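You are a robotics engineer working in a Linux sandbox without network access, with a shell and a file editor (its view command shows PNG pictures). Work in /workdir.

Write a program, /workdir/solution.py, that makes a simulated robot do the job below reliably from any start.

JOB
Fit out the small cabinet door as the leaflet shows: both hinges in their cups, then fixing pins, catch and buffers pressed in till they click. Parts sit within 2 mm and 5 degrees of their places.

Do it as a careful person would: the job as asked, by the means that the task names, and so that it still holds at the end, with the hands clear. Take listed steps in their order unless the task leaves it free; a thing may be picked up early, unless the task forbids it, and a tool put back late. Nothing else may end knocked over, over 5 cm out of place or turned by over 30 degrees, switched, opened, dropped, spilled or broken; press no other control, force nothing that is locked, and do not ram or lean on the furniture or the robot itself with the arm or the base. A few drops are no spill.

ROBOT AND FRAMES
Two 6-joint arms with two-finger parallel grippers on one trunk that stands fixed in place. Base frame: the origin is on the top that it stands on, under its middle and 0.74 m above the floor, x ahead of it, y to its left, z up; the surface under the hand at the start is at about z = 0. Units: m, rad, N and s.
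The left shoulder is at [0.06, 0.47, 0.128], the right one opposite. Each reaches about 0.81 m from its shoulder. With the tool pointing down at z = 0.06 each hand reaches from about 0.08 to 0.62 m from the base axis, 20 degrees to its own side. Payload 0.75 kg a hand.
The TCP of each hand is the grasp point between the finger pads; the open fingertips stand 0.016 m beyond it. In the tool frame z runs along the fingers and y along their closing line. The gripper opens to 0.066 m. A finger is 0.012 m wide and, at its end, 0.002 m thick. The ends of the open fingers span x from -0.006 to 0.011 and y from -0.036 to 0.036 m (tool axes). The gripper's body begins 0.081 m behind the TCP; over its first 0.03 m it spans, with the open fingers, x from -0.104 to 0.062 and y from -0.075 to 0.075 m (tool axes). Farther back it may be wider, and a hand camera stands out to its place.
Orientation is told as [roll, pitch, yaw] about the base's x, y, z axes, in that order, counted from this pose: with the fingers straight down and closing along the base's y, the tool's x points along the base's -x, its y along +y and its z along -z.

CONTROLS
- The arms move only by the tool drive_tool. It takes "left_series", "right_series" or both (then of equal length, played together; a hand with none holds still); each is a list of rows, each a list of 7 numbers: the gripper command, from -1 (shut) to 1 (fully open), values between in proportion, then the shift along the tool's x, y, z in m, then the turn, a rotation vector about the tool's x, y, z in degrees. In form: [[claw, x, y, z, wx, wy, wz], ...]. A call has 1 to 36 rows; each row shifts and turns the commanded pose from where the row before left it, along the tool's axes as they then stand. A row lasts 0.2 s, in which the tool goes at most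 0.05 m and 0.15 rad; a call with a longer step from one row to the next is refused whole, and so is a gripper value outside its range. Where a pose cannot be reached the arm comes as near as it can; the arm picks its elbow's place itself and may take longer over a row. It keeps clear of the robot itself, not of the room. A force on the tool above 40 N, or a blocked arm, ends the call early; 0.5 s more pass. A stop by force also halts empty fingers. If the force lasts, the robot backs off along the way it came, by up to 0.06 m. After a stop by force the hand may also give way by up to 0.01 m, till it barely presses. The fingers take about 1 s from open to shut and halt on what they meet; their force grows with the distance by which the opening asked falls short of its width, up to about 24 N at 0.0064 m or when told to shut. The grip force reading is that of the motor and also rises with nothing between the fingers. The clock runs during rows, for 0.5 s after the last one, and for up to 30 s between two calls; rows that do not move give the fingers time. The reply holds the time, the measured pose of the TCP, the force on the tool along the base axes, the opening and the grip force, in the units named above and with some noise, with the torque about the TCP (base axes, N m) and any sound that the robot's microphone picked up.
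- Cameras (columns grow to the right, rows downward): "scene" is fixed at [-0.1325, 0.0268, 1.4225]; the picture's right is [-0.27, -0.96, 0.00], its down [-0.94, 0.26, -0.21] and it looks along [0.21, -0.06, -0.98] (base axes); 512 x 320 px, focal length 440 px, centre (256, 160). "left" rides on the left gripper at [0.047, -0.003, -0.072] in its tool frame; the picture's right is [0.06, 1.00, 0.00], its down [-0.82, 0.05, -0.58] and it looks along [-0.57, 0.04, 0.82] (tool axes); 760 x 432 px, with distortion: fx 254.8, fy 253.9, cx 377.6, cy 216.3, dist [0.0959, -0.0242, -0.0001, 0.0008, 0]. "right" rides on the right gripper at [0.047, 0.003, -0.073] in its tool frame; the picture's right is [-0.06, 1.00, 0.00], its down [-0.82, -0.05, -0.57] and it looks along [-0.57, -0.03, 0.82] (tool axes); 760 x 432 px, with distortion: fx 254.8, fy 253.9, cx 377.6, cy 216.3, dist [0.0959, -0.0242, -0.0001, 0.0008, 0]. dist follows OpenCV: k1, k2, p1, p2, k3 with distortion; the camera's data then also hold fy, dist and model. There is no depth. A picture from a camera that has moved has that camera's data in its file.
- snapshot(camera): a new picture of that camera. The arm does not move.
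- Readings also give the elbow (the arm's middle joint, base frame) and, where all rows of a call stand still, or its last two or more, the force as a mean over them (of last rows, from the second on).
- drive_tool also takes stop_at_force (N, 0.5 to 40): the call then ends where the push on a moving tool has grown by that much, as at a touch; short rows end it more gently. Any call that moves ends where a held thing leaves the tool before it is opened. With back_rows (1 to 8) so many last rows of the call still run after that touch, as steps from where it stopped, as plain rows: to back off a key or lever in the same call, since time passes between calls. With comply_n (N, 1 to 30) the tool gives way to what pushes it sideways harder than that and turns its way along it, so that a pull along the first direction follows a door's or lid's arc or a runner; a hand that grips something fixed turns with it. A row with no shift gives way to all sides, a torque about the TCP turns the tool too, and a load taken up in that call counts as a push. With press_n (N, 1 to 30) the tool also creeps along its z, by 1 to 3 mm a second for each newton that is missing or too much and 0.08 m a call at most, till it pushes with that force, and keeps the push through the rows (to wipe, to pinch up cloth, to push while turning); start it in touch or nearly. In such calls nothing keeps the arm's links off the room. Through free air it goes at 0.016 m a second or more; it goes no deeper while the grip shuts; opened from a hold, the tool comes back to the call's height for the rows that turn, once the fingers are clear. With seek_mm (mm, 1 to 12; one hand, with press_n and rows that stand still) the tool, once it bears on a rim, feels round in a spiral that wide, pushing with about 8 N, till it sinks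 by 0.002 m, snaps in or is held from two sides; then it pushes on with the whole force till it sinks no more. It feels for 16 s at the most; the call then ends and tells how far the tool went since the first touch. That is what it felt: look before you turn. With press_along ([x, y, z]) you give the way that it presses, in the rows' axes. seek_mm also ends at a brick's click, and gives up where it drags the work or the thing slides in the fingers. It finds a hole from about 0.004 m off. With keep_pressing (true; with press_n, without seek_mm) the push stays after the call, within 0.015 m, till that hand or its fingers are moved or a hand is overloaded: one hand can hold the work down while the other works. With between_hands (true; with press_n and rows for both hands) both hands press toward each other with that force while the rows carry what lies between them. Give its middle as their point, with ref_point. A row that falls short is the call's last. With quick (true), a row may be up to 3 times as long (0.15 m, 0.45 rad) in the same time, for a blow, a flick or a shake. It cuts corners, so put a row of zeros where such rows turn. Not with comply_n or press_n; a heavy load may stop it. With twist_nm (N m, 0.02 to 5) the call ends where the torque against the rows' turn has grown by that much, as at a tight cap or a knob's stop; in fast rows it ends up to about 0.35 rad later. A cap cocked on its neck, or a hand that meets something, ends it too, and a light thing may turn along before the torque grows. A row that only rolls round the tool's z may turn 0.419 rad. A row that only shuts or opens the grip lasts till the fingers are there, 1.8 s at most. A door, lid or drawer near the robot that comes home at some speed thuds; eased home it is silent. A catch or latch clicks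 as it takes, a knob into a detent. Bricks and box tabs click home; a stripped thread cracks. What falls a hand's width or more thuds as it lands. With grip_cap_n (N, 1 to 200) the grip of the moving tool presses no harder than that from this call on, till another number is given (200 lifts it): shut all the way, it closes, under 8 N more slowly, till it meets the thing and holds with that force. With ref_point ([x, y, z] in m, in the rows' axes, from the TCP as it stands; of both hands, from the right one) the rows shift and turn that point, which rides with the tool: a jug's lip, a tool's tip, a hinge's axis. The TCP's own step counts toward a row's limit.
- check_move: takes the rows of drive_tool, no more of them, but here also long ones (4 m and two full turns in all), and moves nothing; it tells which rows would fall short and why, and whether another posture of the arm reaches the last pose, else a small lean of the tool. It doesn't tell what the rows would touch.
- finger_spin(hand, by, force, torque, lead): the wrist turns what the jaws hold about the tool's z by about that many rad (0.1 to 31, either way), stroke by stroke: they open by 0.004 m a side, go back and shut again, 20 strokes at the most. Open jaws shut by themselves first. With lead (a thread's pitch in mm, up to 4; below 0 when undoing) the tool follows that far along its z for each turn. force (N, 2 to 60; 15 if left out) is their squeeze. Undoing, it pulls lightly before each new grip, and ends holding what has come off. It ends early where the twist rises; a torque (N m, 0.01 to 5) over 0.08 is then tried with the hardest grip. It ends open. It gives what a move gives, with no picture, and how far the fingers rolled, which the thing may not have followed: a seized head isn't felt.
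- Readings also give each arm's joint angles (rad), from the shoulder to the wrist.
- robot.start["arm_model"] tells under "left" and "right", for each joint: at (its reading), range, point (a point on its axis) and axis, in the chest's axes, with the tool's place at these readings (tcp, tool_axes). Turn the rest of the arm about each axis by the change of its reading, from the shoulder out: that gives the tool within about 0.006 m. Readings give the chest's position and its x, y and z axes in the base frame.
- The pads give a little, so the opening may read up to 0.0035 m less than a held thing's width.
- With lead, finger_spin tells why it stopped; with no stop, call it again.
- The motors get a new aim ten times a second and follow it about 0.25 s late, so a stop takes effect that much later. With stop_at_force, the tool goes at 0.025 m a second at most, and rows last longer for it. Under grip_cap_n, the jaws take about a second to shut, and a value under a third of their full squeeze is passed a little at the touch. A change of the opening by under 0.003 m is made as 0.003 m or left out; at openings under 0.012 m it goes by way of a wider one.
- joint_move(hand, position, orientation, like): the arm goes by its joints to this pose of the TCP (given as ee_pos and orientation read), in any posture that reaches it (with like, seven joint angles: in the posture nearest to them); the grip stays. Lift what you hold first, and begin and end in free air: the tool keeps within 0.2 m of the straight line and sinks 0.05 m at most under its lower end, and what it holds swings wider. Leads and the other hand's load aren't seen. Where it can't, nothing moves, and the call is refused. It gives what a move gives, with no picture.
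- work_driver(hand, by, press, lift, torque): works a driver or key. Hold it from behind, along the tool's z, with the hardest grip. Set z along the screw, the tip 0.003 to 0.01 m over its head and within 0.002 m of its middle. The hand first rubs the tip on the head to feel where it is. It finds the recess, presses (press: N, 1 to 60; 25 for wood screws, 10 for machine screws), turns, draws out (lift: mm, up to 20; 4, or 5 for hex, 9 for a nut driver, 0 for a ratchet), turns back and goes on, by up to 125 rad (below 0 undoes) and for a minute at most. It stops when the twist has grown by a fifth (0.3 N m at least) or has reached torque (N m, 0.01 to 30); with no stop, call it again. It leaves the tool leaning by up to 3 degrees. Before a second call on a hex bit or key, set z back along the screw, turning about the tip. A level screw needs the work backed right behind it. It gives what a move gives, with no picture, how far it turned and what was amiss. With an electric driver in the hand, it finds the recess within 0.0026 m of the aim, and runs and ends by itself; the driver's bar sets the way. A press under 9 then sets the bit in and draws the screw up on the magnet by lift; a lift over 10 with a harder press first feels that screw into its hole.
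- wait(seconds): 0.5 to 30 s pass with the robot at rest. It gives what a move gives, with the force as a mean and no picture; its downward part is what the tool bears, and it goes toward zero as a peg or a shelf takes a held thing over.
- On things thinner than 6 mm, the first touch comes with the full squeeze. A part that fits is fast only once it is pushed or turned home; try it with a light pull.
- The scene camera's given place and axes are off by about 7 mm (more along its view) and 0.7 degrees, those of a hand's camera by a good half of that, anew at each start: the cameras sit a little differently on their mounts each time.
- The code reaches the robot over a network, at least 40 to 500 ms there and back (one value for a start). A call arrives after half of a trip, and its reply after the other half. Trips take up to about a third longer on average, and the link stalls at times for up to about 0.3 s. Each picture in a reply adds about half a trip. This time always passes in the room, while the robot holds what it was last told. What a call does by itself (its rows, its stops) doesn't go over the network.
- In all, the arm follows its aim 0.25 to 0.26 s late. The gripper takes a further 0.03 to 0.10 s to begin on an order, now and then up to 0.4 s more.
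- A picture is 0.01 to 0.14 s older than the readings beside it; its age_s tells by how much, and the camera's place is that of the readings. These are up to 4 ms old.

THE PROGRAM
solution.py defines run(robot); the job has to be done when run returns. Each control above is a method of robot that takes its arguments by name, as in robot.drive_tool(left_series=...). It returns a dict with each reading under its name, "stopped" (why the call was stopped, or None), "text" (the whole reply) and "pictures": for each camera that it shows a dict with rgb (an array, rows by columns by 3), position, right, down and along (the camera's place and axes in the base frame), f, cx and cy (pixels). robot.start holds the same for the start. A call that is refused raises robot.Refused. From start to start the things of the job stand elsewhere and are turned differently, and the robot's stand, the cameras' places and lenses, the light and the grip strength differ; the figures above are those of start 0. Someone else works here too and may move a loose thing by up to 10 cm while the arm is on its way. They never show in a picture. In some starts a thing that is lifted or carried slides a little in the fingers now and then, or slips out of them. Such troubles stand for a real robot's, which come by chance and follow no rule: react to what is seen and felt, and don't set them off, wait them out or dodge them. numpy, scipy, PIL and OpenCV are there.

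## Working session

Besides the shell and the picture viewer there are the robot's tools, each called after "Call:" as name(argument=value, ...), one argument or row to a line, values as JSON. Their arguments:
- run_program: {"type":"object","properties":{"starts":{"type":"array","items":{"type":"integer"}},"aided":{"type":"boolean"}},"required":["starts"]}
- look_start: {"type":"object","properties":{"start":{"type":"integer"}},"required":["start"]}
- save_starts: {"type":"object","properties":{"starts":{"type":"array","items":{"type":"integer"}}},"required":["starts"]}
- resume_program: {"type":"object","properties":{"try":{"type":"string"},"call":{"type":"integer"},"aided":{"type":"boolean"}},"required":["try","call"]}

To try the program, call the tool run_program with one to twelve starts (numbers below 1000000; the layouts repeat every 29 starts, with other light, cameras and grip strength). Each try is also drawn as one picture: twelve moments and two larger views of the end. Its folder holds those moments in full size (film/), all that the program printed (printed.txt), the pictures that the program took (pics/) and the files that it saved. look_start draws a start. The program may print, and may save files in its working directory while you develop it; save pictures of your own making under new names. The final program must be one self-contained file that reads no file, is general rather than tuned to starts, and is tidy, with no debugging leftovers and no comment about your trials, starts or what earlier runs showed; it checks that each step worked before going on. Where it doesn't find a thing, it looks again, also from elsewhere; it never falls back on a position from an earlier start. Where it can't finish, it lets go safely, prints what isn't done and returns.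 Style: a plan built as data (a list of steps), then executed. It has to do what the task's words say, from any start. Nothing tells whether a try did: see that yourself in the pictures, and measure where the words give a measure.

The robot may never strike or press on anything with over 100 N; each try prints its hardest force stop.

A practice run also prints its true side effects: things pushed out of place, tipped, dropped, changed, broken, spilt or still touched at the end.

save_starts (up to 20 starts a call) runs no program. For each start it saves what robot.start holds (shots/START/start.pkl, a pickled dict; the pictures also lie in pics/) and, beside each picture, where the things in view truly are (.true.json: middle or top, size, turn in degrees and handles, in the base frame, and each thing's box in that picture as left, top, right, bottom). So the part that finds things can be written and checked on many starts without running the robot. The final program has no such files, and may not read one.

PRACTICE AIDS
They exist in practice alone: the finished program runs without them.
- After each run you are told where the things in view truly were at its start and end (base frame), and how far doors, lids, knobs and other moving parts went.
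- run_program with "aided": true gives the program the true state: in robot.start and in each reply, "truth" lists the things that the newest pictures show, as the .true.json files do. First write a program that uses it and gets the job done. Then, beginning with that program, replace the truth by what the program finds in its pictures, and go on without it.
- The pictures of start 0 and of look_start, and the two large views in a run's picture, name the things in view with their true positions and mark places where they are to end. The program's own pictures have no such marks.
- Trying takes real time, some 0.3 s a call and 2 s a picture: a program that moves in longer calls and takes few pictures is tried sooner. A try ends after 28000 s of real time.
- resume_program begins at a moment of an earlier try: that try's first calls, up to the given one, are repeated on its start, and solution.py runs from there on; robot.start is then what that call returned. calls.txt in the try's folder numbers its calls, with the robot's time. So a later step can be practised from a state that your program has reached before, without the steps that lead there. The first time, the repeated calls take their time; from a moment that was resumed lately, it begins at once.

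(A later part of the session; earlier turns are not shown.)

Call:
run_program(
  starts=[87001,87003,87006,87008,87012,87014,87017,87019,87021,87022,87024,87026],
)

```text
start 87001: the program ran to its end; ended at 1185 s after 845 calls; force stops 0; side effects: none; picture: runs/043_start87001/film.png
truly, at the start (base frame, m): pin-on hinge middle [0.181, 0.231, 0.015], turned 0.0 degrees; pin-on hinge middle [0.305, 0.244, 0.015], turned -118.0 degrees; fixing pin middle [0.043, -0.238, 0.006], turned 64.0 degrees; fixing pin middle [0.354, -0.337, 0.006], turned 114.0 degrees; fixing pin middle [0.129, -0.085, 0.006], turned 89.0 degrees; door buffer middle [0.228, -0.241, 0.008], turned -109.0 degrees; press-in catch middle [0.107, -0.164, 0.008], turned -69.0 degrees; cabinet door leaflet middle [0.544, 0.131, 0.133], turned -82.0 degrees
truly, at the end (base frame, m): pin-on hinge middle [0.381, -0.065, 0.021], turned -90.0 degrees; pin-on hinge middle [0.381, 0.116, 0.022], turned -89.0 degrees; fixing pin middle [0.352, -0.09, 0.019], turned -24.0 degrees; fixing pin middle [0.352, -0.039, 0.019], turned 177.0 degrees; door buffer middle [0.192, 0.155, 0.019], turned 43.0 degrees; door buffer middle [0.192, -0.105, 0.019], turned 0.0 degrees; press-in catch middle [0.198, 0.025, 0.021], turned -90.0 degrees; cabinet door leaflet middle [0.544, 0.131, 0.133], turned -82.0 degrees; small cabinet door middle [0.28, 0.025, 0.009], turned -90.0 degrees
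The door is fitted out.

start 87003: the program ran to its end; ended at 1489 s after 834 calls; force stops 0; side effects: none; picture: runs/043_start87003/film.png
truly, at the start (base frame, m): pin-on hinge middle [0.28, 0.403, 0.015], turned -176.0 degrees; pin-on hinge middle [0.064, 0.145, 0.015], turned 39.0 degrees; fixing pin middle [0.295, -0.274, 0.006], turned -42.0 degrees; fixing pin middle [0.086, -0.024, 0.006], turned 13.0 degrees; door buffer middle [0.417, -0.24, 0.008], turned -11.0 degrees; door buffer middle [0.406, -0.292, 0.008], turned -20.0 degrees; press-in catch middle [0.163, -0.316, 0.008], turned -42.0 degrees; small cabinet door middle [0.33, -0.025, 0.009], turned -90.0 degrees; cabinet door leaflet middle [0.569, 0.079, 0.133], turned -91.0 degrees
truly, at the end (base frame, m): pin-on hinge middle [0.432, 0.065, 0.022], turned -90.0 degrees; pin-on hinge middle [0.432, -0.115, 0.022], turned -90.0 degrees; fixing pin middle [0.402, -0.141, 0.02], turned 150.0 degrees; fixing pin middle [0.402, 0.039, 0.019], turned -152.0 degrees; fixing pin middle [0.402, -0.089, 0.019], turned -150.0 degrees; fixing pin middle [0.402, 0.091, 0.019], turned -180.0 degrees; door buffer middle [0.243, -0.155, 0.019], turned -15.0 degrees; door buffer middle [0.243, 0.105, 0.019], turned -105.0 degrees; press-in catch middle [0.249, -0.025, 0.021], turned -90.0 degrees; small cabinet door middle [0.331, -0.025, 0.009], turned -90.0 degrees
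hinge 1: the hinge slipped out of the fingers
The door is fitted out.

start 87006: the program ran to its end; ended at 1272 s after 837 calls; force stops 0; side effects: none; picture: runs/043_start87006/film.png
truly, at the start (base frame, m): pin-on hinge middle [0.26, 0.288, 0.013], turned -9.0 degrees; pin-on hinge middle [0.241, 0.453, 0.015], turned -144.0 degrees; fixing pin middle [0.068, -0.133, 0.006], turned 110.0 degrees; fixing pin middle [0.343, -0.292, 0.006], turned 11.0 degrees; fixing pin middle [0.139, -0.27, 0.006], turned 54.0 degrees; fixing pin middle [0.112, -0.029, 0.006], turned -77.0 degrees; door buffer middle [0.128, -0.229, 0.008], turned -19.0 degrees; door buffer middle [0.231, -0.387, 0.008], turned 24.0 degrees; press-in catch middle [0.337, -0.403, 0.008], turned 39.0 degrees; fittings box leaflet middle [0.509, 0.87, 0.133], turned -90.0 degrees
truly, at the end (base frame, m): pin-on hinge middle [0.381, -0.065, 0.021], turned -90.0 degrees; pin-on hinge middle [0.381, 0.115, 0.021], turned -90.0 degrees; fixing pin middle [0.351, -0.091, 0.019], turned -180.0 degrees; fixing pin middle [0.351, -0.04, 0.019], turned 121.0 degrees; door buffer middle [0.192, 0.155, 0.019], turned 90.0 degrees; door buffer middle [0.191, -0.105, 0.019], turned 16.0 degrees; press-in catch middle [0.198, 0.025, 0.021], turned -90.0 degrees; small cabinet door middle [0.28, 0.025, 0.009], turned -90.0 degrees
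The door is fitted out.

start 87008: the program ran to its end; ended at 1198 s after 860 calls; force stops 0; side effects: none; picture: runs/043_start87008/film.png
truly, at the start (base frame, m): pin-on hinge middle [0.344, 0.202, 0.015], turned 13.0 degrees; fixing pin middle [0.431, -0.286, 0.006], turned 104.0 degrees; fixing pin middle [0.135, -0.075, 0.006], turned 86.0 degrees; fixing pin middle [0.397, -0.271, 0.006], turned -100.0 degrees; door buffer middle [0.113, -0.22, 0.008], turned 115.0 degrees; door buffer middle [0.275, -0.477, 0.008], turned 149.0 degrees; press-in catch middle [0.158, -0.244, 0.008], turned -96.0 degrees; small cabinet door middle [0.28, -0.025, 0.009], turned -90.0 degrees; cabinet door leaflet middle [0.55, 0.097, 0.133], turned -84.0 degrees
truly, at the end (base frame, m): pin-on hinge middle [0.382, -0.115, 0.022], turned -90.0 degrees; pin-on hinge middle [0.382, 0.065, 0.021], turned -90.0 degrees; fixing pin middle [0.352, 0.039, 0.019], turned -123.0 degrees; fixing pin middle [0.352, -0.089, 0.019], turned 120.0 degrees; fixing pin middle [0.352, 0.091, 0.02], turned -160.0 degrees; fixing pin middle [0.352, -0.141, 0.019], turned 28.0 degrees; door buffer middle [0.193, 0.105, 0.019], turned 15.0 degrees; door buffer middle [0.193, -0.155, 0.019], turned -71.0 degrees; press-in catch middle [0.199, -0.025, 0.021], turned -90.0 degrees; cabinet door leaflet middle [0.55, 0.097, 0.133], turned -84.0 degrees; small cabinet door middle [0.281, -0.025, 0.009], turned -90.0 degrees
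The door is fitted out.

start 87012: the program ran to its end; ended at 1322 s after 889 calls; force stops 0; side effects: none; picture: runs/043_start87012/film.png
truly, at the start (base frame, m): pin-on hinge middle [0.076, 0.234, 0.015], turned -130.0 degrees; pin-on hinge middle [0.276, 0.278, 0.013], turned -56.0 degrees; fixing pin middle [0.353, -0.306, 0.006], turned -154.0 degrees; fixing pin middle [0.228, -0.452, 0.006], turned -45.0 degrees; door buffer middle [0.248, -0.403, 0.008], turned 37.0 degrees; press-in catch middle [0.137, -0.216, 0.008], turned 27.0 degrees; small cabinet door middle [0.28, 0.025, 0.009], turned -90.0 degrees; fittings box leaflet middle [0.508, 0.87, 0.133], turned -90.0 degrees
truly, at the end (base frame, m): pin-on hinge middle [0.382, 0.115, 0.022], turned -89.0 degrees; pin-on hinge middle [0.382, -0.065, 0.022], turned -90.0 degrees; fixing pin middle [0.352, -0.091, 0.019], turned -31.0 degrees; fixing pin middle [0.352, -0.039, 0.019], turned 141.0 degrees; door buffer middle [0.193, 0.155, 0.019], turned 45.0 degrees; door buffer middle [0.193, -0.105, 0.019], turned 1.0 degrees; press-in catch middle [0.199, 0.025, 0.021], turned -90.0 degrees; small cabinet door middle [0.281, 0.025, 0.009], turned -90.0 degrees
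The door is fitted out.

start 87014: the program ran to its end; ended at 2040 s after 1579 calls; force stops 0; side effects: none; picture: runs/043_start87014/film.png
truly, at the start (base frame, m): pin-on hinge middle [0.335, 0.208, 0.013], turned -117.0 degrees; pin-on hinge middle [0.183, 0.372, 0.015], turned 125.0 degrees; fixing pin middle [0.38, -0.216, 0.006], turned -175.0 degrees; fixing pin middle [0.344, -0.468, 0.006], turned 74.0 degrees; fixing pin middle [0.394, -0.294, 0.006], turned 126.0 degrees; fixing pin middle [0.423, -0.239, 0.006], turned -177.0 degrees; door buffer middle [0.194, -0.358, 0.008], turned 146.0 degrees; door buffer middle [0.274, -0.247, 0.008], turned -107.0 degrees; press-in catch middle [0.301, -0.429, 0.008], turned 95.0 degrees; small cabinet door middle [0.33, -0.025, 0.009], turned -90.0 degrees; cabinet door leaflet middle [0.558, 0.008, 0.133], turned -87.0 degrees
truly, at the end (base frame, m): pin-on hinge middle [0.431, 0.066, 0.022], turned -90.0 degrees; pin-on hinge middle [0.432, -0.114, 0.022], turned -90.0 degrees; fixing pin middle [0.402, 0.039, 0.019], turned -148.0 degrees; fixing pin middle [0.401, 0.092, 0.019], turned -178.0 degrees; fixing pin middle [0.402, -0.089, 0.019], turned 72.0 degrees; fixing pin middle [0.402, -0.141, 0.019], turned 168.0 degrees; door buffer middle [0.242, -0.155, 0.019], turned -75.0 degrees; door buffer middle [0.242, 0.105, 0.019], turned 0.0 degrees; press-in catch middle [0.248, -0.025, 0.021], turned 90.0 degrees; small cabinet door middle [0.33, -0.025, 0.009], turned -90.0 degrees
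hinge 2: the left arm was stopped on its way
the hinge slipped out of the fingers
hinge 2: the left arm was stopped on its way
the hinge slipped out of the fingers
hinge 2: the left arm was stopped on its way
the hinge slipped out of the fingers
catch: the right arm was stopped on its way
the catch slipped out of the fingers
catch: the catch does not come to lie right
catch: the catch does not come to lie right
catch: the fingers did not close on the catch as they should
catch: the catch does not come to lie right
The door is fitted out.

start 87017: the program ran to its end; ended at 1163 s after 826 calls; force stops 0; side effects: none; picture: runs/043_start87017/film.png
truly, at the start (base frame, m): pin-on hinge middle [0.384, 0.223, 0.015], turned -118.0 degrees; pin-on hinge middle [0.219, 0.43, 0.015], turned -48.0 degrees; fixing pin middle [0.383, -0.211, 0.006], turned -30.0 degrees; fixing pin middle [0.186, -0.287, 0.006], turned 76.0 degrees; fixing pin middle [0.38, -0.34, 0.006], turned -165.0 degrees; fixing pin middle [0.102, -0.121, 0.006], turned 60.0 degrees; door buffer middle [0.389, -0.43, 0.008], turned 105.0 degrees; door buffer middle [0.178, -0.129, 0.008], turned -164.0 degrees; press-in catch middle [0.296, -0.483, 0.008], turned -17.0 degrees; small cabinet door middle [0.33, -0.025, 0.009], turned -90.0 degrees; fittings box leaflet middle [0.559, 0.82, 0.133], turned -90.0 degrees
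truly, at the end (base frame, m): pin-on hinge middle [0.431, 0.064, 0.022], turned -90.0 degrees; pin-on hinge middle [0.43, -0.115, 0.022], turned -89.0 degrees; fixing pin middle [0.401, -0.142, 0.019], turned 179.0 degrees; fixing pin middle [0.401, -0.09, 0.019], turned -150.0 degrees; fixing pin middle [0.401, 0.038, 0.019], turned -139.0 degrees; fixing pin middle [0.401, 0.09, 0.019], turned -153.0 degrees; door buffer middle [0.241, -0.156, 0.019], turned -30.0 degrees; door buffer middle [0.241, 0.104, 0.019], turned 13.0 degrees; press-in catch middle [0.247, -0.026, 0.021], turned -90.0 degrees; small cabinet door middle [0.329, -0.026, 0.009], turned -90.0 degrees
The door is fitted out.

start 87019: the program ran to its end; ended at 1834 s after 1269 calls; force stops 0; side effects: none; picture: runs/043_start87019/film.png
truly, at the start (base frame, m): pin-on hinge middle [0.281, 0.274, 0.013], turned -42.0 degrees; pin-on hinge middle [0.104, 0.246, 0.015], turned 51.0 degrees; fixing pin middle [0.386, -0.175, 0.006], turned 18.0 degrees; fixing pin middle [0.336, -0.214, 0.006], turned -59.0 degrees; door buffer middle [0.155, -0.361, 0.008], turned -105.0 degrees; press-in catch middle [0.128, -0.248, 0.008], turned -99.0 degrees; cabinet door leaflet middle [0.545, -0.002, 0.133], turned -81.0 degrees
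truly, at the end (base frame, m): pin-on hinge middle [0.382, -0.065, 0.022], turned -90.0 degrees; pin-on hinge middle [0.382, 0.115, 0.022], turned -90.0 degrees; fixing pin middle [0.352, -0.091, 0.019], turned -86.0 degrees; fixing pin middle [0.398, 0.11, 0.006], turned 55.0 degrees; door buffer middle [0.261, -0.16, 0.008], turned -36.0 degrees; door buffer middle [0.155, -0.361, 0.008], turned -105.0 degrees; press-in catch middle [0.128, -0.248, 0.008], turned -99.0 degrees; small cabinet door middle [0.28, 0.025, 0.009], turned -90.0 degrees
fixing pin 1: the pin has moved
fixing pin 1: the pin slipped out of the fingers
fixing pin 1: the pin is not where it was seen
fixing pin 4: the pin is not where it was seen
fixing pin 4: the pin is not where it was seen
fixing pin 4: the pin is not where it was seen
fixing pin 4: the pin is not where it was seen
fixing pin 4: the pin is not where it was seen
fixing pin 4: the pin is not where it was seen
fixing pin 4: the pin is not where it was seen
fixing pin 4: the pin is not where it was seen
fixing pin 4: the pin is not where it was seen
fixing pin 4: the pin is not where it was seen
fixing pin 4: the pin is not where it was seen
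fixing pin 4: the pin is not where it was seen
Not done: fixing pin 4, catch, buffer 1, buffer 2

start 87021: the program ran to its end; ended at 1355 s after 877 calls; force stops 0; side effects: none; picture: runs/043_start87021/film.png
truly, at the start (base frame, m): pin-on hinge middle [0.137, 0.291, 0.015], turned -116.0 degrees; pin-on hinge middle [0.407, 0.331, 0.015], turned 41.0 degrees; fixing pin middle [0.216, -0.332, 0.006], turned -180.0 degrees; fixing pin middle [0.4, -0.241, 0.006], turned -153.0 degrees; door buffer middle [0.324, -0.198, 0.008], turned -136.0 degrees; door buffer middle [0.25, -0.218, 0.008], turned -15.0 degrees; press-in catch middle [0.348, -0.365, 0.008], turned -68.0 degrees
truly, at the end (base frame, m): pin-on hinge middle [0.381, 0.115, 0.021], turned -90.0 degrees; pin-on hinge middle [0.382, -0.065, 0.022], turned -90.0 degrees; fixing pin middle [0.352, -0.091, 0.019], turned -46.0 degrees; fixing pin middle [0.352, -0.039, 0.019], turned 90.0 degrees; door buffer middle [0.192, 0.155, 0.019], turned -90.0 degrees; door buffer middle [0.193, -0.105, 0.019], turned -1.0 degrees; press-in catch middle [0.198, 0.025, 0.021], turned -90.0 degrees; small cabinet door middle [0.28, 0.025, 0.009], turned -90.0 degrees
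The door is fitted out.

start 87022: the program ran to its end; ended at 1531 s after 937 calls; force stops 0; side effects: none; picture: runs/043_start87022/film.png
truly, at the start (base frame, m): pin-on hinge middle [0.139, 0.254, 0.015], turned -139.0 degrees; pin-on hinge middle [0.326, 0.449, 0.015], turned -171.0 degrees; fixing pin middle [0.324, -0.277, 0.006], turned 66.0 degrees; fixing pin middle [0.227, -0.406, 0.006], turned 71.0 degrees; press-in catch middle [0.227, -0.291, 0.008], turned 105.0 degrees; small cabinet door middle [0.28, 0.025, 0.009], turned -90.0 degrees; cabinet door leaflet middle [0.506, 0.118, 0.133], turned -90.0 degrees
truly, at the end (base frame, m): pin-on hinge middle [0.382, -0.065, 0.022], turned -90.0 degrees; pin-on hinge middle [0.382, 0.115, 0.022], turned -90.0 degrees; fixing pin middle [0.352, -0.039, 0.019], turned -180.0 degrees; fixing pin middle [0.352, -0.091, 0.019], turned -179.0 degrees; door buffer middle [0.193, 0.155, 0.019], turned 27.0 degrees; door buffer middle [0.193, -0.105, 0.019], turned -103.0 degrees; press-in catch middle [0.199, 0.025, 0.021], turned -90.0 degrees; cabinet door leaflet middle [0.506, 0.118, 0.133], turned -90.0 degrees; small cabinet door middle [0.281, 0.025, 0.009], turned -90.0 degrees
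The door is fitted out.

start 87024: the program ran to its end; ended at 1532 s after 884 calls; force stops 0; side effects: none; picture: runs/043_start87024/film.png
truly, at the start (base frame, m): pin-on hinge middle [0.413, 0.203, 0.015], turned -165.0 degrees; pin-on hinge middle [0.186, 0.371, 0.015], turned 116.0 degrees; fixing pin middle [0.432, -0.237, 0.006], turned -146.0 degrees; fixing pin middle [0.332, -0.204, 0.006], turned -22.0 degrees; door buffer middle [0.368, -0.24, 0.008], turned -52.0 degrees; door buffer middle [0.194, -0.059, 0.008], turned 128.0 degrees; press-in catch middle [0.325, -0.462, 0.008], turned 147.0 degrees; fittings box leaflet middle [0.559, 0.82, 0.133], turned -90.0 degrees
truly, at the end (base frame, m): pin-on hinge middle [0.432, -0.115, 0.022], turned -90.0 degrees; pin-on hinge middle [0.432, 0.065, 0.022], turned -90.0 degrees; fixing pin middle [0.402, -0.089, 0.019], turned 135.0 degrees; fixing pin middle [0.402, -0.141, 0.019], turned -130.0 degrees; fixing pin middle [0.402, 0.091, 0.019], turned 162.0 degrees; fixing pin middle [0.402, 0.039, 0.019], turned 154.0 degrees; door buffer middle [0.242, -0.155, 0.019], turned 57.0 degrees; door buffer middle [0.243, 0.105, 0.019], turned 59.0 degrees; press-in catch middle [0.248, -0.025, 0.021], turned -90.0 degrees; small cabinet door middle [0.33, -0.025, 0.009], turned -90.0 degrees
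hinge 1: the hinge has moved
The door is fitted out.

start 87026: the program ran to its end; ended at 1454 s after 880 calls; force stops 0; side effects: none; picture: runs/043_start87026/film.png
truly, at the start (base frame, m): pin-on hinge middle [0.161, 0.248, 0.015], turned -153.0 degrees; pin-on hinge middle [0.277, 0.351, 0.013], turned -114.0 degrees; fixing pin middle [0.342, -0.179, 0.006], turned -117.0 degrees; fixing pin middle [0.385, -0.253, 0.006], turned -19.0 degrees; fixing pin middle [0.24, -0.403, 0.006], turned 73.0 degrees; fixing pin middle [0.44, -0.338, 0.006], turned -1.0 degrees; door buffer middle [0.107, -0.35, 0.008], turned 160.0 degrees; door buffer middle [0.309, -0.161, 0.008], turned -90.0 degrees; press-in catch middle [0.151, -0.199, 0.008], turned 68.0 degrees
truly, at the end (base frame, m): pin-on hinge middle [0.381, 0.116, 0.022], turned -90.0 degrees; pin-on hinge middle [0.381, -0.065, 0.022], turned -90.0 degrees; fixing pin middle [0.351, -0.039, 0.019], turned 131.0 degrees; fixing pin middle [0.351, -0.091, 0.019], turned -149.0 degrees; door buffer middle [0.191, 0.155, 0.019], turned 29.0 degrees; press-in catch middle [0.198, 0.025, 0.021], turned -90.0 degrees; cabinet door leaflet middle [0.533, -0.08, 0.133], turned -95.0 degrees; small cabinet door middle [0.28, 0.025, 0.009], turned -90.0 degrees
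The door is fitted out.
```

```bash
cd /workdir && md5sum solution.py /tmp/final_c.py && wc -l solution.py && ls | head -80 && cat an53.py && ls -d */ | head
```

```text
4a2daae74e5b935938f18f7fa8e21c4a  solution.py
4a2daae74e5b935938f18f7fa8e21c4a  /tmp/final_c.py
1982 solution.py
L.py
a_tmp.py
an1.py
an10.py
an11.py
an12.py
an13.py
an14.py
an15.py
an16.py
an17.py
an18.py
an19.py
an2.py
an20.py
an21.py
an22.py
an23.py
an24.py
an25.py
an26.py
an27.py
an28.py
an29.py
an3.py
an30.py
an31.py
an32.py
an33.py
an34.py
an35.py
an36.py
an37.py
an38.py
an39.py
an4.py
an40.py
an41.py
an42.py
an43.py
an44.py
an5.py
an50.py
an51.py
an52.py
an53.py
an54.py
an55.py
an56.py
an57.py
an58.py
an59.py
an6.py
an60.py
an61.py
an7.py
an8.py
an9.py
brief.sh
cal.pkl
crops.py
dev
e1.py
e90.py
e91.py
e92.py
e93.py
e94.py
e95.py
e_tmp.py
ed.py
fits.py
lint.py
mapview.py
mk.sh
mont.py
old_state.py
pics
replay.py
"""an53.py run x y z first last: crops about a point from the hand pictures"""
import sys,glob,json,numpy as np
from PIL import Image,ImageDraw
def proj(c,p):
    d=np.array(p)-c['position']; z=d@c['along']; x=d@c['right']/z; y=d@c['down']/z; r=x*x+y*y
    g=1+r*(c['dist'][0]+r*c['dist'][1]); return np.array([x*g*c['f']+c['cx'],y*g*c['fy']+c['cy']]),z
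run=sys.argv[1]; p=list(map(float,sys.argv[2:5])); a,b=map(int,sys.argv[5:7])
num=lambda f:int(f.split('/')[-1].split('_')[0])
T=[]
for f in sorted(glob.glob(f'runs/{run}/pics/*_[lr]*.json'),key=num):
    if not a<=num(f)<=b: continue
    c=json.load(open(f)); px,z=proj(c,p)
    if z>0.03 and 30<px[0]<730 and 10<px[1]<400:
        im=Image.open(f[:-4]+'png').crop((px[0]-64,px[1]-50,px[0]+64,px[1]+50)).resize((256,200),Image.LANCZOS)
        ImageDraw.Draw(im).text((3,3),f.split('/')[-1][:-5],fill=(255,0,0)); T.append(im)
T=T[:25]; m=Image.new('RGB',(1280,200*((len(T)+4)//5)))
for i,t in enumerate(T): m.paste(t,(256*(i%5),200*(i//5)))
m.save('v/m.png'); print(len(T))
dev/
pics/
runs/
shots/
src/
start0/
v/
```

```bash
cd /workdir && cat solution.py | sed -n 1,700p
```

```text
"""Fits out the small cabinet door: both hinges, then the fixing pins, the catch and the buffers.

The hands first calibrate themselves on the door and look over the table. Each step of the plan then takes a part,
lays it on the door so that it can be gripped for fitting, sets it into its hole and presses it home. A step counts
as done once its click was heard or, for a hinge, once it is felt and seen in its cup.
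"""
import copy
import itertools
import re
from dataclasses import dataclass, replace
from functools import cache, cached_property

import cv2
import numpy as np
from scipy import ndimage
from scipy.spatial.transform import Rotation

MM = 1e-3
DEG = np.pi / 180
X, Y, UP = np.eye(3)


class Trouble(Exception):
    """A step did not work out; the caller may look again and retry."""


SETBACKS = (Trouble, ValueError, cv2.error)     # a picture that cannot be worked out is one, too


# ---------------------------------------------------------------- geometry

def rot(vector):
    return cv2.Rodrigues(np.asarray(vector, float))[0]


def rotvec(matrix):
    return Rotation.from_matrix(matrix).as_rotvec()


def unit(vector):
    return vector / (np.linalg.norm(vector, axis=-1, keepdims=True) + 1e-12)


def wrap(angle):
    return (angle + np.pi) % (2 * np.pi) - np.pi


def heading(angle):
    return np.array([np.cos(angle), np.sin(angle), 0.0])


def bearing(vector):
    return np.arctan2(vector[1], vector[0])


def frame(position=(0, 0, 0), axes=np.eye(3)):
    pose = np.eye(4)
    pose[:3, :3], pose[:3, 3] = axes, position
    return pose


def inverse(pose):
    return frame(-pose[:3, :3].T @ pose[:3, 3], pose[:3, :3].T)


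def carry(pose, points):
    """Points given in the pose's own axes, expressed in its parent's."""
    return np.asarray(points) @ pose[:3, :3].T + pose[:3, 3]


def nudged(pose, twist):
    """The pose shifted by twist[:3] and turned about itself by twist[3:]."""
    return frame(pose[:3, 3] + twist[:3], rot(twist[3:]) @ pose[:3, :3])


def shifted(pose, shift):
    return frame(pose[:3, 3] + shift, pose[:3, :3])


def twist_between(first, second):
    return np.r_[second[:3, 3] - first[:3, 3], rotvec(second[:3, :3] @ first[:3, :3].T)]


def tool_axes(azimuth, lean=0.0, side=0.0):
    """Fingers down, the hand's camera facing the azimuth; lean swings the fingers that way."""
    return rot(UP * azimuth) @ rot(X * side) @ rot(Y * (np.pi - lean))


def gradient(function, size, step=1e-5):
    """A vector function's value at zero and its Jacobian there."""
    value = function(np.zeros(size))
    return value, np.stack([(function(d) - value) / step for d in np.eye(size) * step], -1)


def ramp(values, zero, one):
    return np.clip((values - zero) / (one - zero), 0, 1)


def leeway(shift, rise, tilt, turn):
    """How far a pose may be off: sideways and up in mm, in tilt and turn in degrees."""
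    return np.diag([shift * MM, shift * MM, rise * MM, tilt * DEG, tilt * DEG, turn * DEG])


def block(xs, ys, zs):
    """The corners of a box given in millimetres."""
    return np.array(list(itertools.product(xs, ys, zs))) * MM


def turned(profile, x=0.0, y=0.0, count=20):
    """Points on an upright round body with a profile of (radius, height), all in millimetres."""
    return np.array([[x, y, height] + radius * heading(2 * np.pi * k / count)
                     for radius, height in profile for k in range(count)]) * MM


def box_distance(points, boxes):
    """How far each point is from the nearest of some upright boxes, each given by two corners; below 0 inside."""
    beyond = np.maximum(boxes[:, 0] - points[:, None], points[:, None] - boxes[:, 1])
    return np.min(np.linalg.norm(np.maximum(beyond, 0), axis=2) + np.minimum(beyond.max(axis=2), 0), axis=1)


# ---------------------------------------------------------------- the arm

ROWS_A_CALL = 36
WAIST_LIMIT = 1.325                 # farther inward the arm meets the robot's body
SAG = np.array([0, 3.2, 2.2, 0, 0, 0]) * 1e-3                # rad per N m of own weight
GIVE = np.array([3.2, 6.3, 3.2, 25, 25, 25]) * 1e-3          # rad per N m of a push
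STICTION = np.array([2.6, 17.5, 5.8, 2.8, 2.8, 2.0]) * 1e-3  # rad of command lost to friction
JERK = np.array([1.6, 1.8, 2.4, 2.8, 2.8, 3.5]) * 1e-3       # rad by which a small move scatters
# Spread of the calibration: base pose, joint zeros, joint flex, camera mount.
CALIBRATION_SPREAD = np.r_[[10 * MM] * 2, 3 * MM, [0.5 * DEG] * 2, 2 * DEG,
                           [1.0 * DEG] * 3, [3.0 * DEG] * 2, 4.0 * DEG,
                           [0.001] * 2, 0.01, [5 * MM] * 3, [0.5 * DEG] * 3]


class Kinematics:
    """Closed-form model of one arm, with a calibration from read joints to the true pose."""

    def __init__(self, start, side):
        model = start["arm_model"][side]
        points = np.array(model["point"]) + start["chest position"]
        upper = points[3] - points[1]
        self.shoulder = points[1]
        self.upper = np.linalg.norm(upper)
        self.fore = np.linalg.norm(points[5] - points[3])
        self.hand = np.linalg.norm(np.array(model["tcp"]) - model["point"][5])
        forward = np.cross(model["axis"][1], UP)
        self.crook = np.arctan2(upper @ forward, upper[2]) - model["at"][1]
        self.limits = np.array(model["range"])[[0, 1, 3, 4, 5, 6]] + [0.06, -0.06]
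        self.limits[0] = -WAIST_LIMIT, WAIST_LIMIT
        self.calibration = np.zeros(len(CALIBRATION_SPREAD))

    def links(self, q):
        """Elbow, wrist and tool pose of the ideal arm."""
        waist = rot(UP * q[0])
        fore = waist @ rot(Y * (q[1] + q[2]))
        elbow = self.shoulder + self.upper * waist @ rot(Y * (q[1] + self.crook))[:, 2]
        wrist = elbow + self.fore * fore[:, 2]
        axes = fore @ rot(UP * q[3]) @ rot(Y * q[4]) @ rot(UP * q[5])
        return elbow, wrist, frame(wrist + self.hand * axes[:, 2], axes)

    def ideal_pose(self, q):
        return self.links(q)[2]

    def ideal_joints(self, pose):
        """Joints of the ideal arm for a tool pose, elbow up; at full stretch where it is too far."""
        wrist = pose[:3, 3] - self.hand * pose[:3, 2] - self.shoulder
        span = np.linalg.norm(wrist)
        bend = np.arccos(np.clip((span ** 2 - self.upper ** 2 - self.fore ** 2) / (2 * self.upper * self.fore), -1, 1))
        upper = (np.arctan2(np.hypot(*wrist[:2]), wrist[2])
                 - np.arctan2(self.fore * np.sin(bend), self.upper + self.fore * np.cos(bend)))
        waist = bearing(wrist)
        rest = (rot(UP * waist) @ rot(Y * (upper + bend))).T @ pose[:3, :3]
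        return np.array([waist, upper - self.crook, bend + self.crook, bearing(rest[:, 2]),
                         np.arccos(np.clip(rest[2, 2], -1, 1)), np.arctan2(rest[2, 1], -rest[2, 0])])

    def weight(self, q):
        """Rough torque of the arm's own weight on each pitch joint, N m."""
        upper = self.upper * np.sin(q[1] + self.crook)
        fore = self.fore * np.sin(q[1] + q[2])
        hand = 0.09 * np.sin(q[1] + q[2] + q[4] * np.cos(q[3]))
        wrist = 7.8 * hand
        elbow = wrist + 11.5 * fore
        return np.array([0, elbow + 20.7 * upper, elbow, 0, wrist, 0])

    def joint_errors(self, q, calibration):
        flex = np.zeros(6)
        flex[[1, 2, 4]] = calibration[12:15]
        return calibration[6:12] + flex * self.weight(q)

    def base_error(self, calibration):
        return nudged(frame(self.shoulder), calibration[:6]) @ frame(-self.shoulder)

    def true_pose(self, q, calibration=None):
        calibration = self.calibration if calibration is None else calibration
        return self.base_error(calibration) @ self.ideal_pose(q + self.joint_errors(q, calibration))

    def joints_for(self, pose):
        """Read joints that put the tool at a true pose."""
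        q = self.ideal_joints(inverse(self.base_error(self.calibration)) @ pose)
        q = q - self.joint_errors(q - self.calibration[6:12], self.calibration)
        return np.r_[q[:5], wrap(q[5])]

    def slack(self, q):
        """How far the joints keep from their ends, from full stretch and from a straight wrist."""
        return min(np.min(q - self.limits[:, 0]), np.min(self.limits[:, 1] - q),
                   q[2] - self.crook - 0.25, q[4] - 0.15, 2.2 - abs(q[3]))


class Arm(Kinematics):
    """Moves one arm in true poses, making up for sag and joint friction."""

    def __init__(self, robot, side):
        super().__init__(robot.start, side)
        self.robot, self.side = robot, side
        self.outward = 1 if side == "left" else -1
        self.opening = OPENING          # as asked for
        self.held = None                # the part in its fingers, in the tool's axes
        self.grasp = None               # that part's pose when the fingers closed
        self.clicks = 0                 # how many it has heard
        self.stiction = STICTION.copy()
        self.play = np.zeros(6)         # where each joint stands within its friction, -1 to 1
        self.drift = np.eye(4)          # what the last picture found beyond the calibration
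        self.sightings = []
        self.white = np.ones(3)         # the colour that its camera gives to white
        self.take(robot.start)
        self.given_mount = inverse(self.ideal_pose(self.q)) @ camera_pose(robot.start["pictures"][side])

    def take(self, reply):
        """Keep the readings of a reply."""
        self.reply = reply
        axes = Rotation.from_euler("xyz", reply[self.side + "_orientation"]).as_matrix()
        self.q = self.ideal_joints(frame(reply[self.side + "_ee_pos"], axes @ np.diag([-1, 1, -1])))
        self.width = reply[self.side + "_grip_width"]
        self.force = np.array(reply[self.side + "_wrist_force"])

    @property
    def pose(self):
        return self.drift @ self.true_pose(self.q)

    @property
    def claw(self):
        return float(np.clip(2 * self.opening / OPENING - 1, -1, 1))

    def mount(self, calibration=None):
        """The camera's pose in the tool's axes."""
        calibration = self.calibration if calibration is None else calibration
        return nudged(self.given_mount, calibration[15:21])

    def joints_at(self, pose):
        q = self.joints_for(inverse(self.drift) @ pose)
        if self.slack(q) < -0.03:
            raise Trouble(f"the {self.side} arm cannot reach there")
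        return q

    def friction(self, q):
        loaded = np.ones(6)
        loaded[1] = 0.45 + 0.55 * abs(self.weight(q)[1]) / 7.0
        return self.stiction * loaded

    def command_for(self, q, play):
        return q - SAG * self.weight(q) + self.friction(q) * play

    def rows_through(self, commands):
        poses = [self.ideal_pose(c) for c in commands]
        steps = [inverse(a) @ b for a, b in zip(poses, poses[1:])]
        return [np.r_[self.claw, step[:3, 3], rotvec(step[:3, :3]) / DEG].round(7).tolist() for step in steps]

    def row_shares(self, path):
        """Each step of a way through joint positions, as a share of the longest row that the robot takes."""
        steps = np.array([twist_between(a, b) for a, b in itertools.pairwise(map(self.ideal_pose, path))])
        return np.maximum(np.linalg.norm(steps[:, :3], axis=1) / 0.05, np.linalg.norm(steps[:, 3:], axis=1) / 0.15)

    def in_rows(self, path):
        """A way through joint positions, in even steps that each suit one row."""
        marks = np.r_[0, np.cumsum(self.row_shares(path) / 0.62 + 1e-6)]
        at = np.linspace(0, marks[-1], int(marks[-1]) + 2)[1:]
        return list(np.stack([np.interp(at, marks, column) for column in np.transpose(path)], -1))

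    def joint_line(self, start, goal):
        return self.in_rows(np.linspace(start, goal, 12))

    def drive(self, commands, **options):
        """Play the steps from each commanded joint position to the next; False where that ended early or fell short."""
        steps = zip(commands, commands[1:], self.row_shares(commands))
        rows = self.rows_through([commands[0], *(between for first, second, share in steps
                                                 for between in np.linspace(first, second, 2 + int(share / 0.9))[1:])])
        for first in range(0, len(rows), ROWS_A_CALL):
            try:
                self.take(self.robot.drive_tool(**{self.side + "_series": rows[first:first + ROWS_A_CALL]}, **options))
            except self.robot.Refused as refusal:
                raise Trouble(f"a move of the {self.side} arm was refused: {refusal}") from refusal
            self.clicks += bool(re.search(r"heard:.*(snap|click)", self.reply["text"]))
            if self.reply["stopped"] or "out of reach" in self.reply["text"]:
                return False
        return True

    def commands_along(self, path):
        """What to command for a way from here through joint positions, and the joints' play at its end."""
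        play, marks = 0.4 * self.play, self.q
        commands = [self.command_for(self.q, self.play)]
        for index, q in enumerate(path):
            ahead = path[min(index + 1, len(path) - 1)] - marks
            play = np.where(np.abs(ahead) > 0.0007, np.sign(ahead), play)
            marks = np.where(np.abs(q - marks) > 0.0007, q, marks)
            commands.append(self.command_for(q, play))
        return commands, play

    def follow(self, path, **options):
        """Go through a list of joint positions, one row for each, and learn from the lag how the joints stick."""
        start, before = self.q, self.play
        commands, play = self.commands_along(path)
        done = self.drive(commands, **options)
        lag = (commands[-1] - self.command_for(self.q, 0)) / self.friction(self.q)
        if not done:
            self.play = 0.5 * play
        elif np.abs(path[-1] - start).max() > 0.08:
            self.play = play
        else:
            driven = np.abs(play) == 1
            stuck = driven & ((self.q - start) * play < 0.001)
            self.play = np.clip(np.where(driven, 0.6 * lag + 0.4 * play, lag), -2, 2)
            self.play = np.where(stuck, 0.85 * play, self.play)
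            turning = driven & (play * before < 0)
            self.stiction *= np.where(turning, 1 + 0.2 * np.clip(lag * play - 1, -0.4, 0.4), 1)
            self.stiction = np.clip(self.stiction, 0.5 * STICTION, 1.8 * STICTION)
        return done

    def objections(self, path):
        """Where the robot, with its fingers as they are, finds a way out of reach or too near to itself.

        Gives whether it does so anywhere, and whether at the way's end.
        """
        commands = self.commands_along(path)[0]
        rows = self.rows_through(commands[:-2:1 + len(commands) // 30] + commands[-2:])
        try:
            text = self.robot.check_move(**{self.side + "_series": rows})["text"]
        except self.robot.Refused:
            return True, False
        short = re.search(r"would fall short: row ([\d, ]+)", text)
        return bool(short), bool(short) and int(short[1].split(",")[-1]) >= len(rows) - 1

    def slide(self, goal, pace=0.015, **options):
< truncated lines 343-404 >
...self.drive(np.linspace(self.q, self.q + (self.force[2] - 2) * GIVE * self.slope_at(np.zeros(3))[2], 3))
                self.play = np.clip(self.play, -0.8, 0.8)

    def open_to(self, width):
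        self.opening = width
        return self.drive([self.q, self.q])

    def snapshot(self):
        """A picture, placed where the calibration expects the camera."""
        picture = self.robot.snapshot(camera=self.side)["pictures"][self.side]
        q = self.ideal_joints(camera_pose(picture) @ inverse(self.given_mount))
        return View(picture, self.true_pose(q) @ self.mount(), q, self.mount(), self.width, self.white)

    def learn(self, view, information):
        """Add a camera pose that was measured on the door to the calibration."""
        doubt = np.linalg.inv(information + np.eye(6)) + leeway(0.3, 0.3, 0.07, 0.07) ** 2
        self.sightings.append((view.q, view.pose, np.linalg.cholesky(np.linalg.inv(doubt)).T))
        self.calibrate()

    def calibrate(self):
        """Fit the calibration to all camera poses measured on the door so far."""
        def misses(calibration):
            mount = self.mount(calibration)
            return np.array([root @ twist_between(seen, self.true_pose(q, calibration) @ mount)
                             for q, seen, root in self.sightings])

        for _ in range(3):
            miss, slope = gradient(lambda d: misses(self.calibration + d), len(self.calibration), 1e-6)
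            trust = 1 / (1 + np.sum(miss ** 2, axis=1) / max(20, 3 * np.median(np.sum(miss ** 2, axis=1))))
            normal = np.einsum("n,nij,nik->jk", trust, slope, slope) + np.diag(CALIBRATION_SPREAD ** -2)
            pull = np.einsum("n,nij,ni->j", trust, slope, miss) + self.calibration / CALIBRATION_SPREAD ** 2
            self.calibration = self.calibration - np.linalg.solve(normal, pull)


# ---------------------------------------------------------------- pictures

OPENING = 0.066
# A finger's sections from its base to its tip in the tool's axes, mm: z, x from and to, inner and outer face.
FINGER = np.array([(-81, -24, 22, 3, 24), (-55, -24, 31, 3, 24), (-47, -22, 29, 3, 23),
                   (-35, -18, 21, 3, 20), (16, -2.5, 8.5, 0, 1.5)])


@cache
def shut_finger(depths, across):
    sections = [[np.interp(z, FINGER[:, 0], column) for column in FINGER.T] for z in depths]
    return np.array([(x, y, z) for z, first, last, *faces in sections
                     for x in np.linspace(first, last, across) for y in faces]) * MM


def finger_points(width, side, depths, across=2):
    """Points on both faces of a finger at the given tool z (mm)."""
    return (shut_finger(depths, across) + Y * width / 2) * [1, side, 1]


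def camera_pose(picture):
    left, _, right = np.linalg.svd(np.array([picture["right"], picture["down"], picture["along"]]).T)
    return frame(picture["position"], left @ right)


class View:
    """A hand camera's picture with the pose that it was taken from."""

    def __init__(self, picture, pose, q, mount, width, white=(1, 1, 1)):
        self.rgb = (picture["rgb"] / white).astype(np.float32)
        self.focal = np.array([picture["f"], picture.get("fy", picture["f"])])
        self.centre = np.array([picture["cx"], picture["cy"]])
        self.distortion = np.array(picture.get("dist", np.zeros(5)), float)
        self.pose, self.q, self.mount, self.width = pose, q, mount, width

    def project(self, points, pose=None):
        """Pixels of points; those that the lens cannot see land far outside the picture."""
        pose = self.pose if pose is None else pose
        local = (points - pose[:3, 3]) @ pose[:3, :3]
        depth = np.maximum(local[..., 2], 0.005)
        x, y = local[..., 0] / depth, local[..., 1] / depth
        spread = np.minimum(x * x + y * y, 3.0)
        k1, k2, p1, p2, k3 = self.distortion
        gain = 1 + spread * (k1 + spread * (k2 + spread * k3))
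        bent = np.stack([x * gain + 2 * p1 * x * y + p2 * (spread + 2 * x * x),
                         y * gain + 2 * p2 * x * y + p1 * (spread + 2 * y * y)], -1)
        return bent * self.focal + self.centre

    def on_level(self, pixel, height):
        """Where the ray through a pixel meets a horizontal plane."""
        matrix = np.array([[self.focal[0], 0, self.centre[0]], [0, self.focal[1], self.centre[1]], [0, 0, 1]])
        flat = cv2.undistortPoints(np.array([[pixel]], float), matrix, self.distortion)[0, 0]
        ray = self.pose[:3, :3] @ np.r_[flat, 1]
        return self.pose[:3, 3] + ray * (height - self.pose[2, 3]) / min(ray[2], -1e-3)

    def filled(self, outlines, grow=0):
        """A mask of the picture with these outlines filled in and grown by some pixels."""
        mask = np.zeros(self.rgb.shape[:2], np.uint8)
        for outline in outlines:
            cv2.fillPoly(mask, [np.int32(np.clip(outline, -4000, 4000) * 16)], 1, shift=4)
        return cv2.dilate(mask, np.ones((2 * grow + 1,) * 2)).astype(np.float32)

    def around(self, points):
        """The outline of a convex body, from those of its points that are in front of the camera."""
        ahead = points[(points - self.pose[:3, 3]) @ self.pose[:3, 2] > 0.01]
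        return cv2.convexHull(np.float32(self.project(ahead))) if len(ahead) else np.zeros((1, 1, 2))

    @cached_property
    def free(self):
        """1 where the hand's own fingers do not hide the scene."""
        sections = [self.project(finger_points(self.width, side, depths), self.mount)
                    for side in (1, -1) for depths in ((16, -35), (-35, -47, -55, -81))]
        return 1 - self.filled([cv2.convexHull(np.float32(section)) for section in sections], 3)

    @cached_property
    def light(self):
        return cv2.GaussianBlur(self.rgb.mean(axis=2), (0, 0), 0.6)

    @cached_property
    def crispness(self):
        """High on the edges of things, low on soft shadows."""
        shade = np.log(self.light + 15)
        return np.abs(slopes(cv2.GaussianBlur(shade, (0, 0), 0.7) - cv2.GaussianBlur(shade, (0, 0), 2.5)))

    @cached_property
    def tints(self):
        red, green, blue = cv2.split(np.log(cv2.GaussianBlur(self.rgb, (0, 0), 1.0) + 6))
        return red - blue, red + blue - 2 * green

    @property
    def warmth(self):
        """High on all wood, near zero on grey things."""
        return self.tints[0]

    @property
    def redness(self):
        """Near zero on the table, above it on the catch, below it on the yellow racks."""
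        return self.tints[1]


def sample(image, pixels, outside=np.nan):
    """Interpolated image values at an array of pixels."""
    flat = np.reshape(pixels, (-1, 2)).astype(np.float32)
    padded = np.resize(flat, (len(flat) // 1000 + 1, 1000, 2))
    values = cv2.remap(image, padded[..., 0], padded[..., 1], cv2.INTER_LINEAR, borderValue=(outside,) * 4)
    return values.reshape(-1, *image.shape[2:])[:len(flat)].reshape(np.shape(pixels)[:-1] + image.shape[2:])


def slopes(image):
    """An image's gradient, as complex numbers."""
    return (cv2.Sobel(image, -1, 1, 0) + 1j * cv2.Sobel(image, -1, 0, 1)) / 8


def morphed(image, operation, width):
    return cv2.morphologyEx(np.float32(image), operation, np.ones((width, width)))


def convex_patches(mask, smallest):
    """A mask with its small patches left out and the others filled to their convex outlines."""
    filled = np.zeros(mask.shape, np.uint8)
    for contour in cv2.findContours(np.uint8(mask), cv2.RETR_EXTERNAL, cv2.CHAIN_APPROX_SIMPLE)[0]:
        if cv2.contourArea(contour) >= smallest:
            cv2.fillPoly(filled, [cv2.convexHull(contour)], 1)
    return filled > 0


def saturation(rgb):
    return np.ptp(rgb, axis=-1) / (rgb.max(axis=-1) + 8)


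def colour_cast(rgb, share):
    """The camera's colour for white, from that share of some pixels which is the palest without being burnt out."""
    rgb = np.reshape(rgb, (-1, 3))
    rgb = rgb[(rgb.max(axis=1) < 250) & (rgb.min(axis=1) > 60) & (saturation(rgb) < 0.24)]
    if len(rgb) < 10:
        return np.ones(3)
    pale = rgb[rgb.min(axis=1) >= np.quantile(rgb.min(axis=1), 1 - share)]
    return np.median(pale / pale.mean(axis=1, keepdims=True), axis=0)


# ---------------------------------------------------------------- the door
# Its axes: origin in the middle of its top face, x toward the hinge edge, z up.

DOOR_HALF = np.array([0.105, 0.150])
DOOR_TOP = 0.018
CUPS = [np.array([0.0826, y, 0]) for y in (0.090, -0.090)]
PIN_HOLES = [np.array([0.0716, y, 0]) for y in (0.116, 0.064, -0.116, -0.064)]
CATCH_HOLES = [np.array([-0.0816, y, 0]) for y in (0.016, -0.016)]
BUFFER_HOLES = [np.array([-0.0876, y, 0]) for y in (0.130, -0.130)]


def door_outline():
    """Points on the top face's edges and hole rims, with normals that lead off the face."""
    points, normals = [], []
    for along, across in ((0, 1), (1, 0)):
        for sign, offset in itertools.product((1, -1), np.arange(0.004, 2 * DOOR_HALF[along], 0.004)):
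            normals.append(sign * np.eye(3)[across])
            points.append(normals[-1] * DOOR_HALF[across] + np.eye(3)[along] * (offset - DOOR_HALF[along]))
    rims = ((CUPS, 0.0184, 32), (PIN_HOLES, 0.0039, 12), (CATCH_HOLES, 0.0034, 12), (BUFFER_HOLES, 0.0049, 12))
    for centres, radius, count in rims:
        for centre, angle in itertools.product(centres, np.arange(count) * 2 * np.pi / count):
            normals.append(-heading(angle))
            points.append(centre + radius * heading(angle))
    return np.array(points), np.array(normals)


DOOR_POINTS, DOOR_NORMALS = door_outline()
DOOR_RIM = np.concatenate([np.linspace(a, b, 20) for a, b in itertools.pairwise(
    np.array([(1, 1, 0), (-1, 1, 0), (-1, -1, 0), (1, -1, 0), (1, 1, 0)]) * np.r_[DOOR_HALF, 0])])


def from_rim(door, points):
    """How far points lie outside the door's outline."""
    return np.max(np.abs(carry(inverse(door), points)[..., :2]) - DOOR_HALF, axis=-1)


def rough_door(view):
    """The door's pose that best matches the pale patch on the wood, and the share that matches."""
    coloured = saturation(view.rgb) > 0.24
    pale = (~coloured & (view.rgb.min(axis=2) > 110)).astype(np.float32) - coloured
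    grid = np.stack(np.meshgrid(np.linspace(-1.2, 1.2, 18), np.linspace(-1.2, 1.2, 24), [0]), -1).reshape(-1, 3)
    sign = np.where(np.abs(grid).max(axis=1) < 1, 1.0, -1.0)
    grid[:, :2] *= DOOR_HALF
    best, best_score = None, -np.inf
    places = np.array(list(itertools.product(np.arange(0.2, 0.42, 0.006), np.arange(-0.16, 0.16, 0.006),
                                             [DOOR_TOP])))
    for yaw in np.arange(-15, 16, 3) * DEG:
        scores = sample(pale, view.project(places[:, None] + grid @ rot(UP * yaw).T), 0) @ sign / len(grid)
        if scores.max() > best_score:
            best, best_score = frame(places[scores.argmax()], rot(UP * yaw)), scores.max()
    return best, best_score


def door_edges(view, pose, points, normals, reach):
    """Near each projected point: the step from the white face to wood, its normal, and if found."""
    pixels = view.project(points, pose)
    along = view.project(points + np.cross(UP, normals) * MM, pose) - pixels
    across = unit(along[:, ::-1] * [1, -1])
    across *= np.sign(np.sum(across * (view.project(points + normals * MM, pose) - pixels), axis=1))[:, None]
    offsets = np.arange(-reach - 3, reach + 3.1, 0.5)
    profile = sample(view.rgb, pixels[:, None] + offsets[:, None] * across[:, None])
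    white, colour = profile.min(axis=2), saturation(profile)
    step = white[:, 4:-8] - white[:, 8:-4]
    plausible = ((colour[:, :-12] < 0.2) & (colour[:, 12:] > 0.27)
                 & (white[:, :-12] > 70) & (white[:, 12:] < 0.75 * white[:, :-12]))
    score = np.nan_to_num(np.where(plausible, step, 0))
    peak = np.clip(score.argmax(axis=1), 1, step.shape[1] - 2)
    rows = np.arange(len(points))
    before, top, after = (step[rows, peak + k] for k in (-1, 0, 1))
    found = (score[rows, peak] > 15) & (top >= before) & (top >= after)
    offset = offsets[6:-6][peak] + 0.25 * (before - after) / (before - 2 * top + after - 1e-6)
    return pixels + across * offset[:, None], across, found


def sight_door(view, door, shift, turn, hidden=()):
    """Measure the camera's pose on the door, given how far off it may be and the outlines that hide the door.

    Gives the pose, the information that the picture holds on it, and the number of edge points.
    """
    points, normals = carry(door, DOOR_POINTS), DOOR_NORMALS @ door[:3, :3].T
    shown = sample(view.free * (1 - view.filled(hidden, 4)), view.project(points), 1) > 0.5
    points, normals = points[shown], normals[shown]
    prior = np.diag(np.r_[[shift] * 3, [turn] * 3, 0.3] ** -2.0)
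    widest = np.clip(2.5 * view.focal[0] * (turn + shift / max(view.pose[2, 3], 0.08)), 4, 36)
    pose, bloom = view.pose, 0.0
    for reach in np.round(np.geomspace(widest, 2.5, int(2 + widest / 7))):
        edges, across, found = door_edges(view, pose, points, normals, reach)
        if found.sum() < 12:
            return view.pose, np.zeros((6, 6)), 0
        edges, across, seen = edges[found], across[found], points[found]
        for tolerance in reach / np.array([2, 3.5, 5, 6.5]):
            miss, slope = gradient(lambda d: np.sum((view.project(seen, nudged(pose, d[:6])) - edges) * across,
                                                    axis=1) + bloom + d[6], 7)
            trust = 1 / (1 + (miss / tolerance) ** 2) / max(0.4, tolerance) ** 2
            information = slope.T @ (slope * trust[:, None])
            strayed = np.r_[twist_between(view.pose, pose), bloom]
            step = -np.linalg.solve(information + prior, slope.T @ (trust * miss) + prior @ strayed)
            pose, bloom = nudged(pose, step[:6]), bloom + step[6]
    coupled = information[:6, 6]
    information = information[:6, :6] - np.outer(coupled, coupled) / (information[6, 6] + prior[6, 6])
    return pose, information, int(np.sum(np.abs(miss) < 0.7))


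# ---------------------------------------------------------------- the parts
# A part's axes: z runs up out of its hole, and the origin is in the face that it is seated on.

@dataclass(eq=False)
class Grip:
    """Where the fingers can close on a part, in millimetres, and how well it holds there."""
    centre: tuple
    axis: np.ndarray
    width: float
    merit: float = 1.0


def round_grips(head, shaft, length, middle):
    """Grips on a round part that lies with its x up, given its diameters; the lesser ones are for tight places."""
    places = ((5.5, head, 1.0), (0, head, 0.45), (10.5, head, 0.4), (-9.5, shaft, 0.3))
    rolls = ((0, 1.0), (13, 0.6), (-13, 0.6), (24, 0.3), (-24, 0.3))
    across = [Grip((0, 0, z), heading((90 + roll) * DEG), width, merit * upright)
              for z, width, merit in places for roll, upright in rolls]
    along = [Grip((0, y, middle), rot(Y * roll * DEG) @ UP, length, merit * upright)
             for y, merit in ((0, 0.4), (2.5, 0.2), (-2.5, 0.2)) for roll, upright in rolls[:3]]
```

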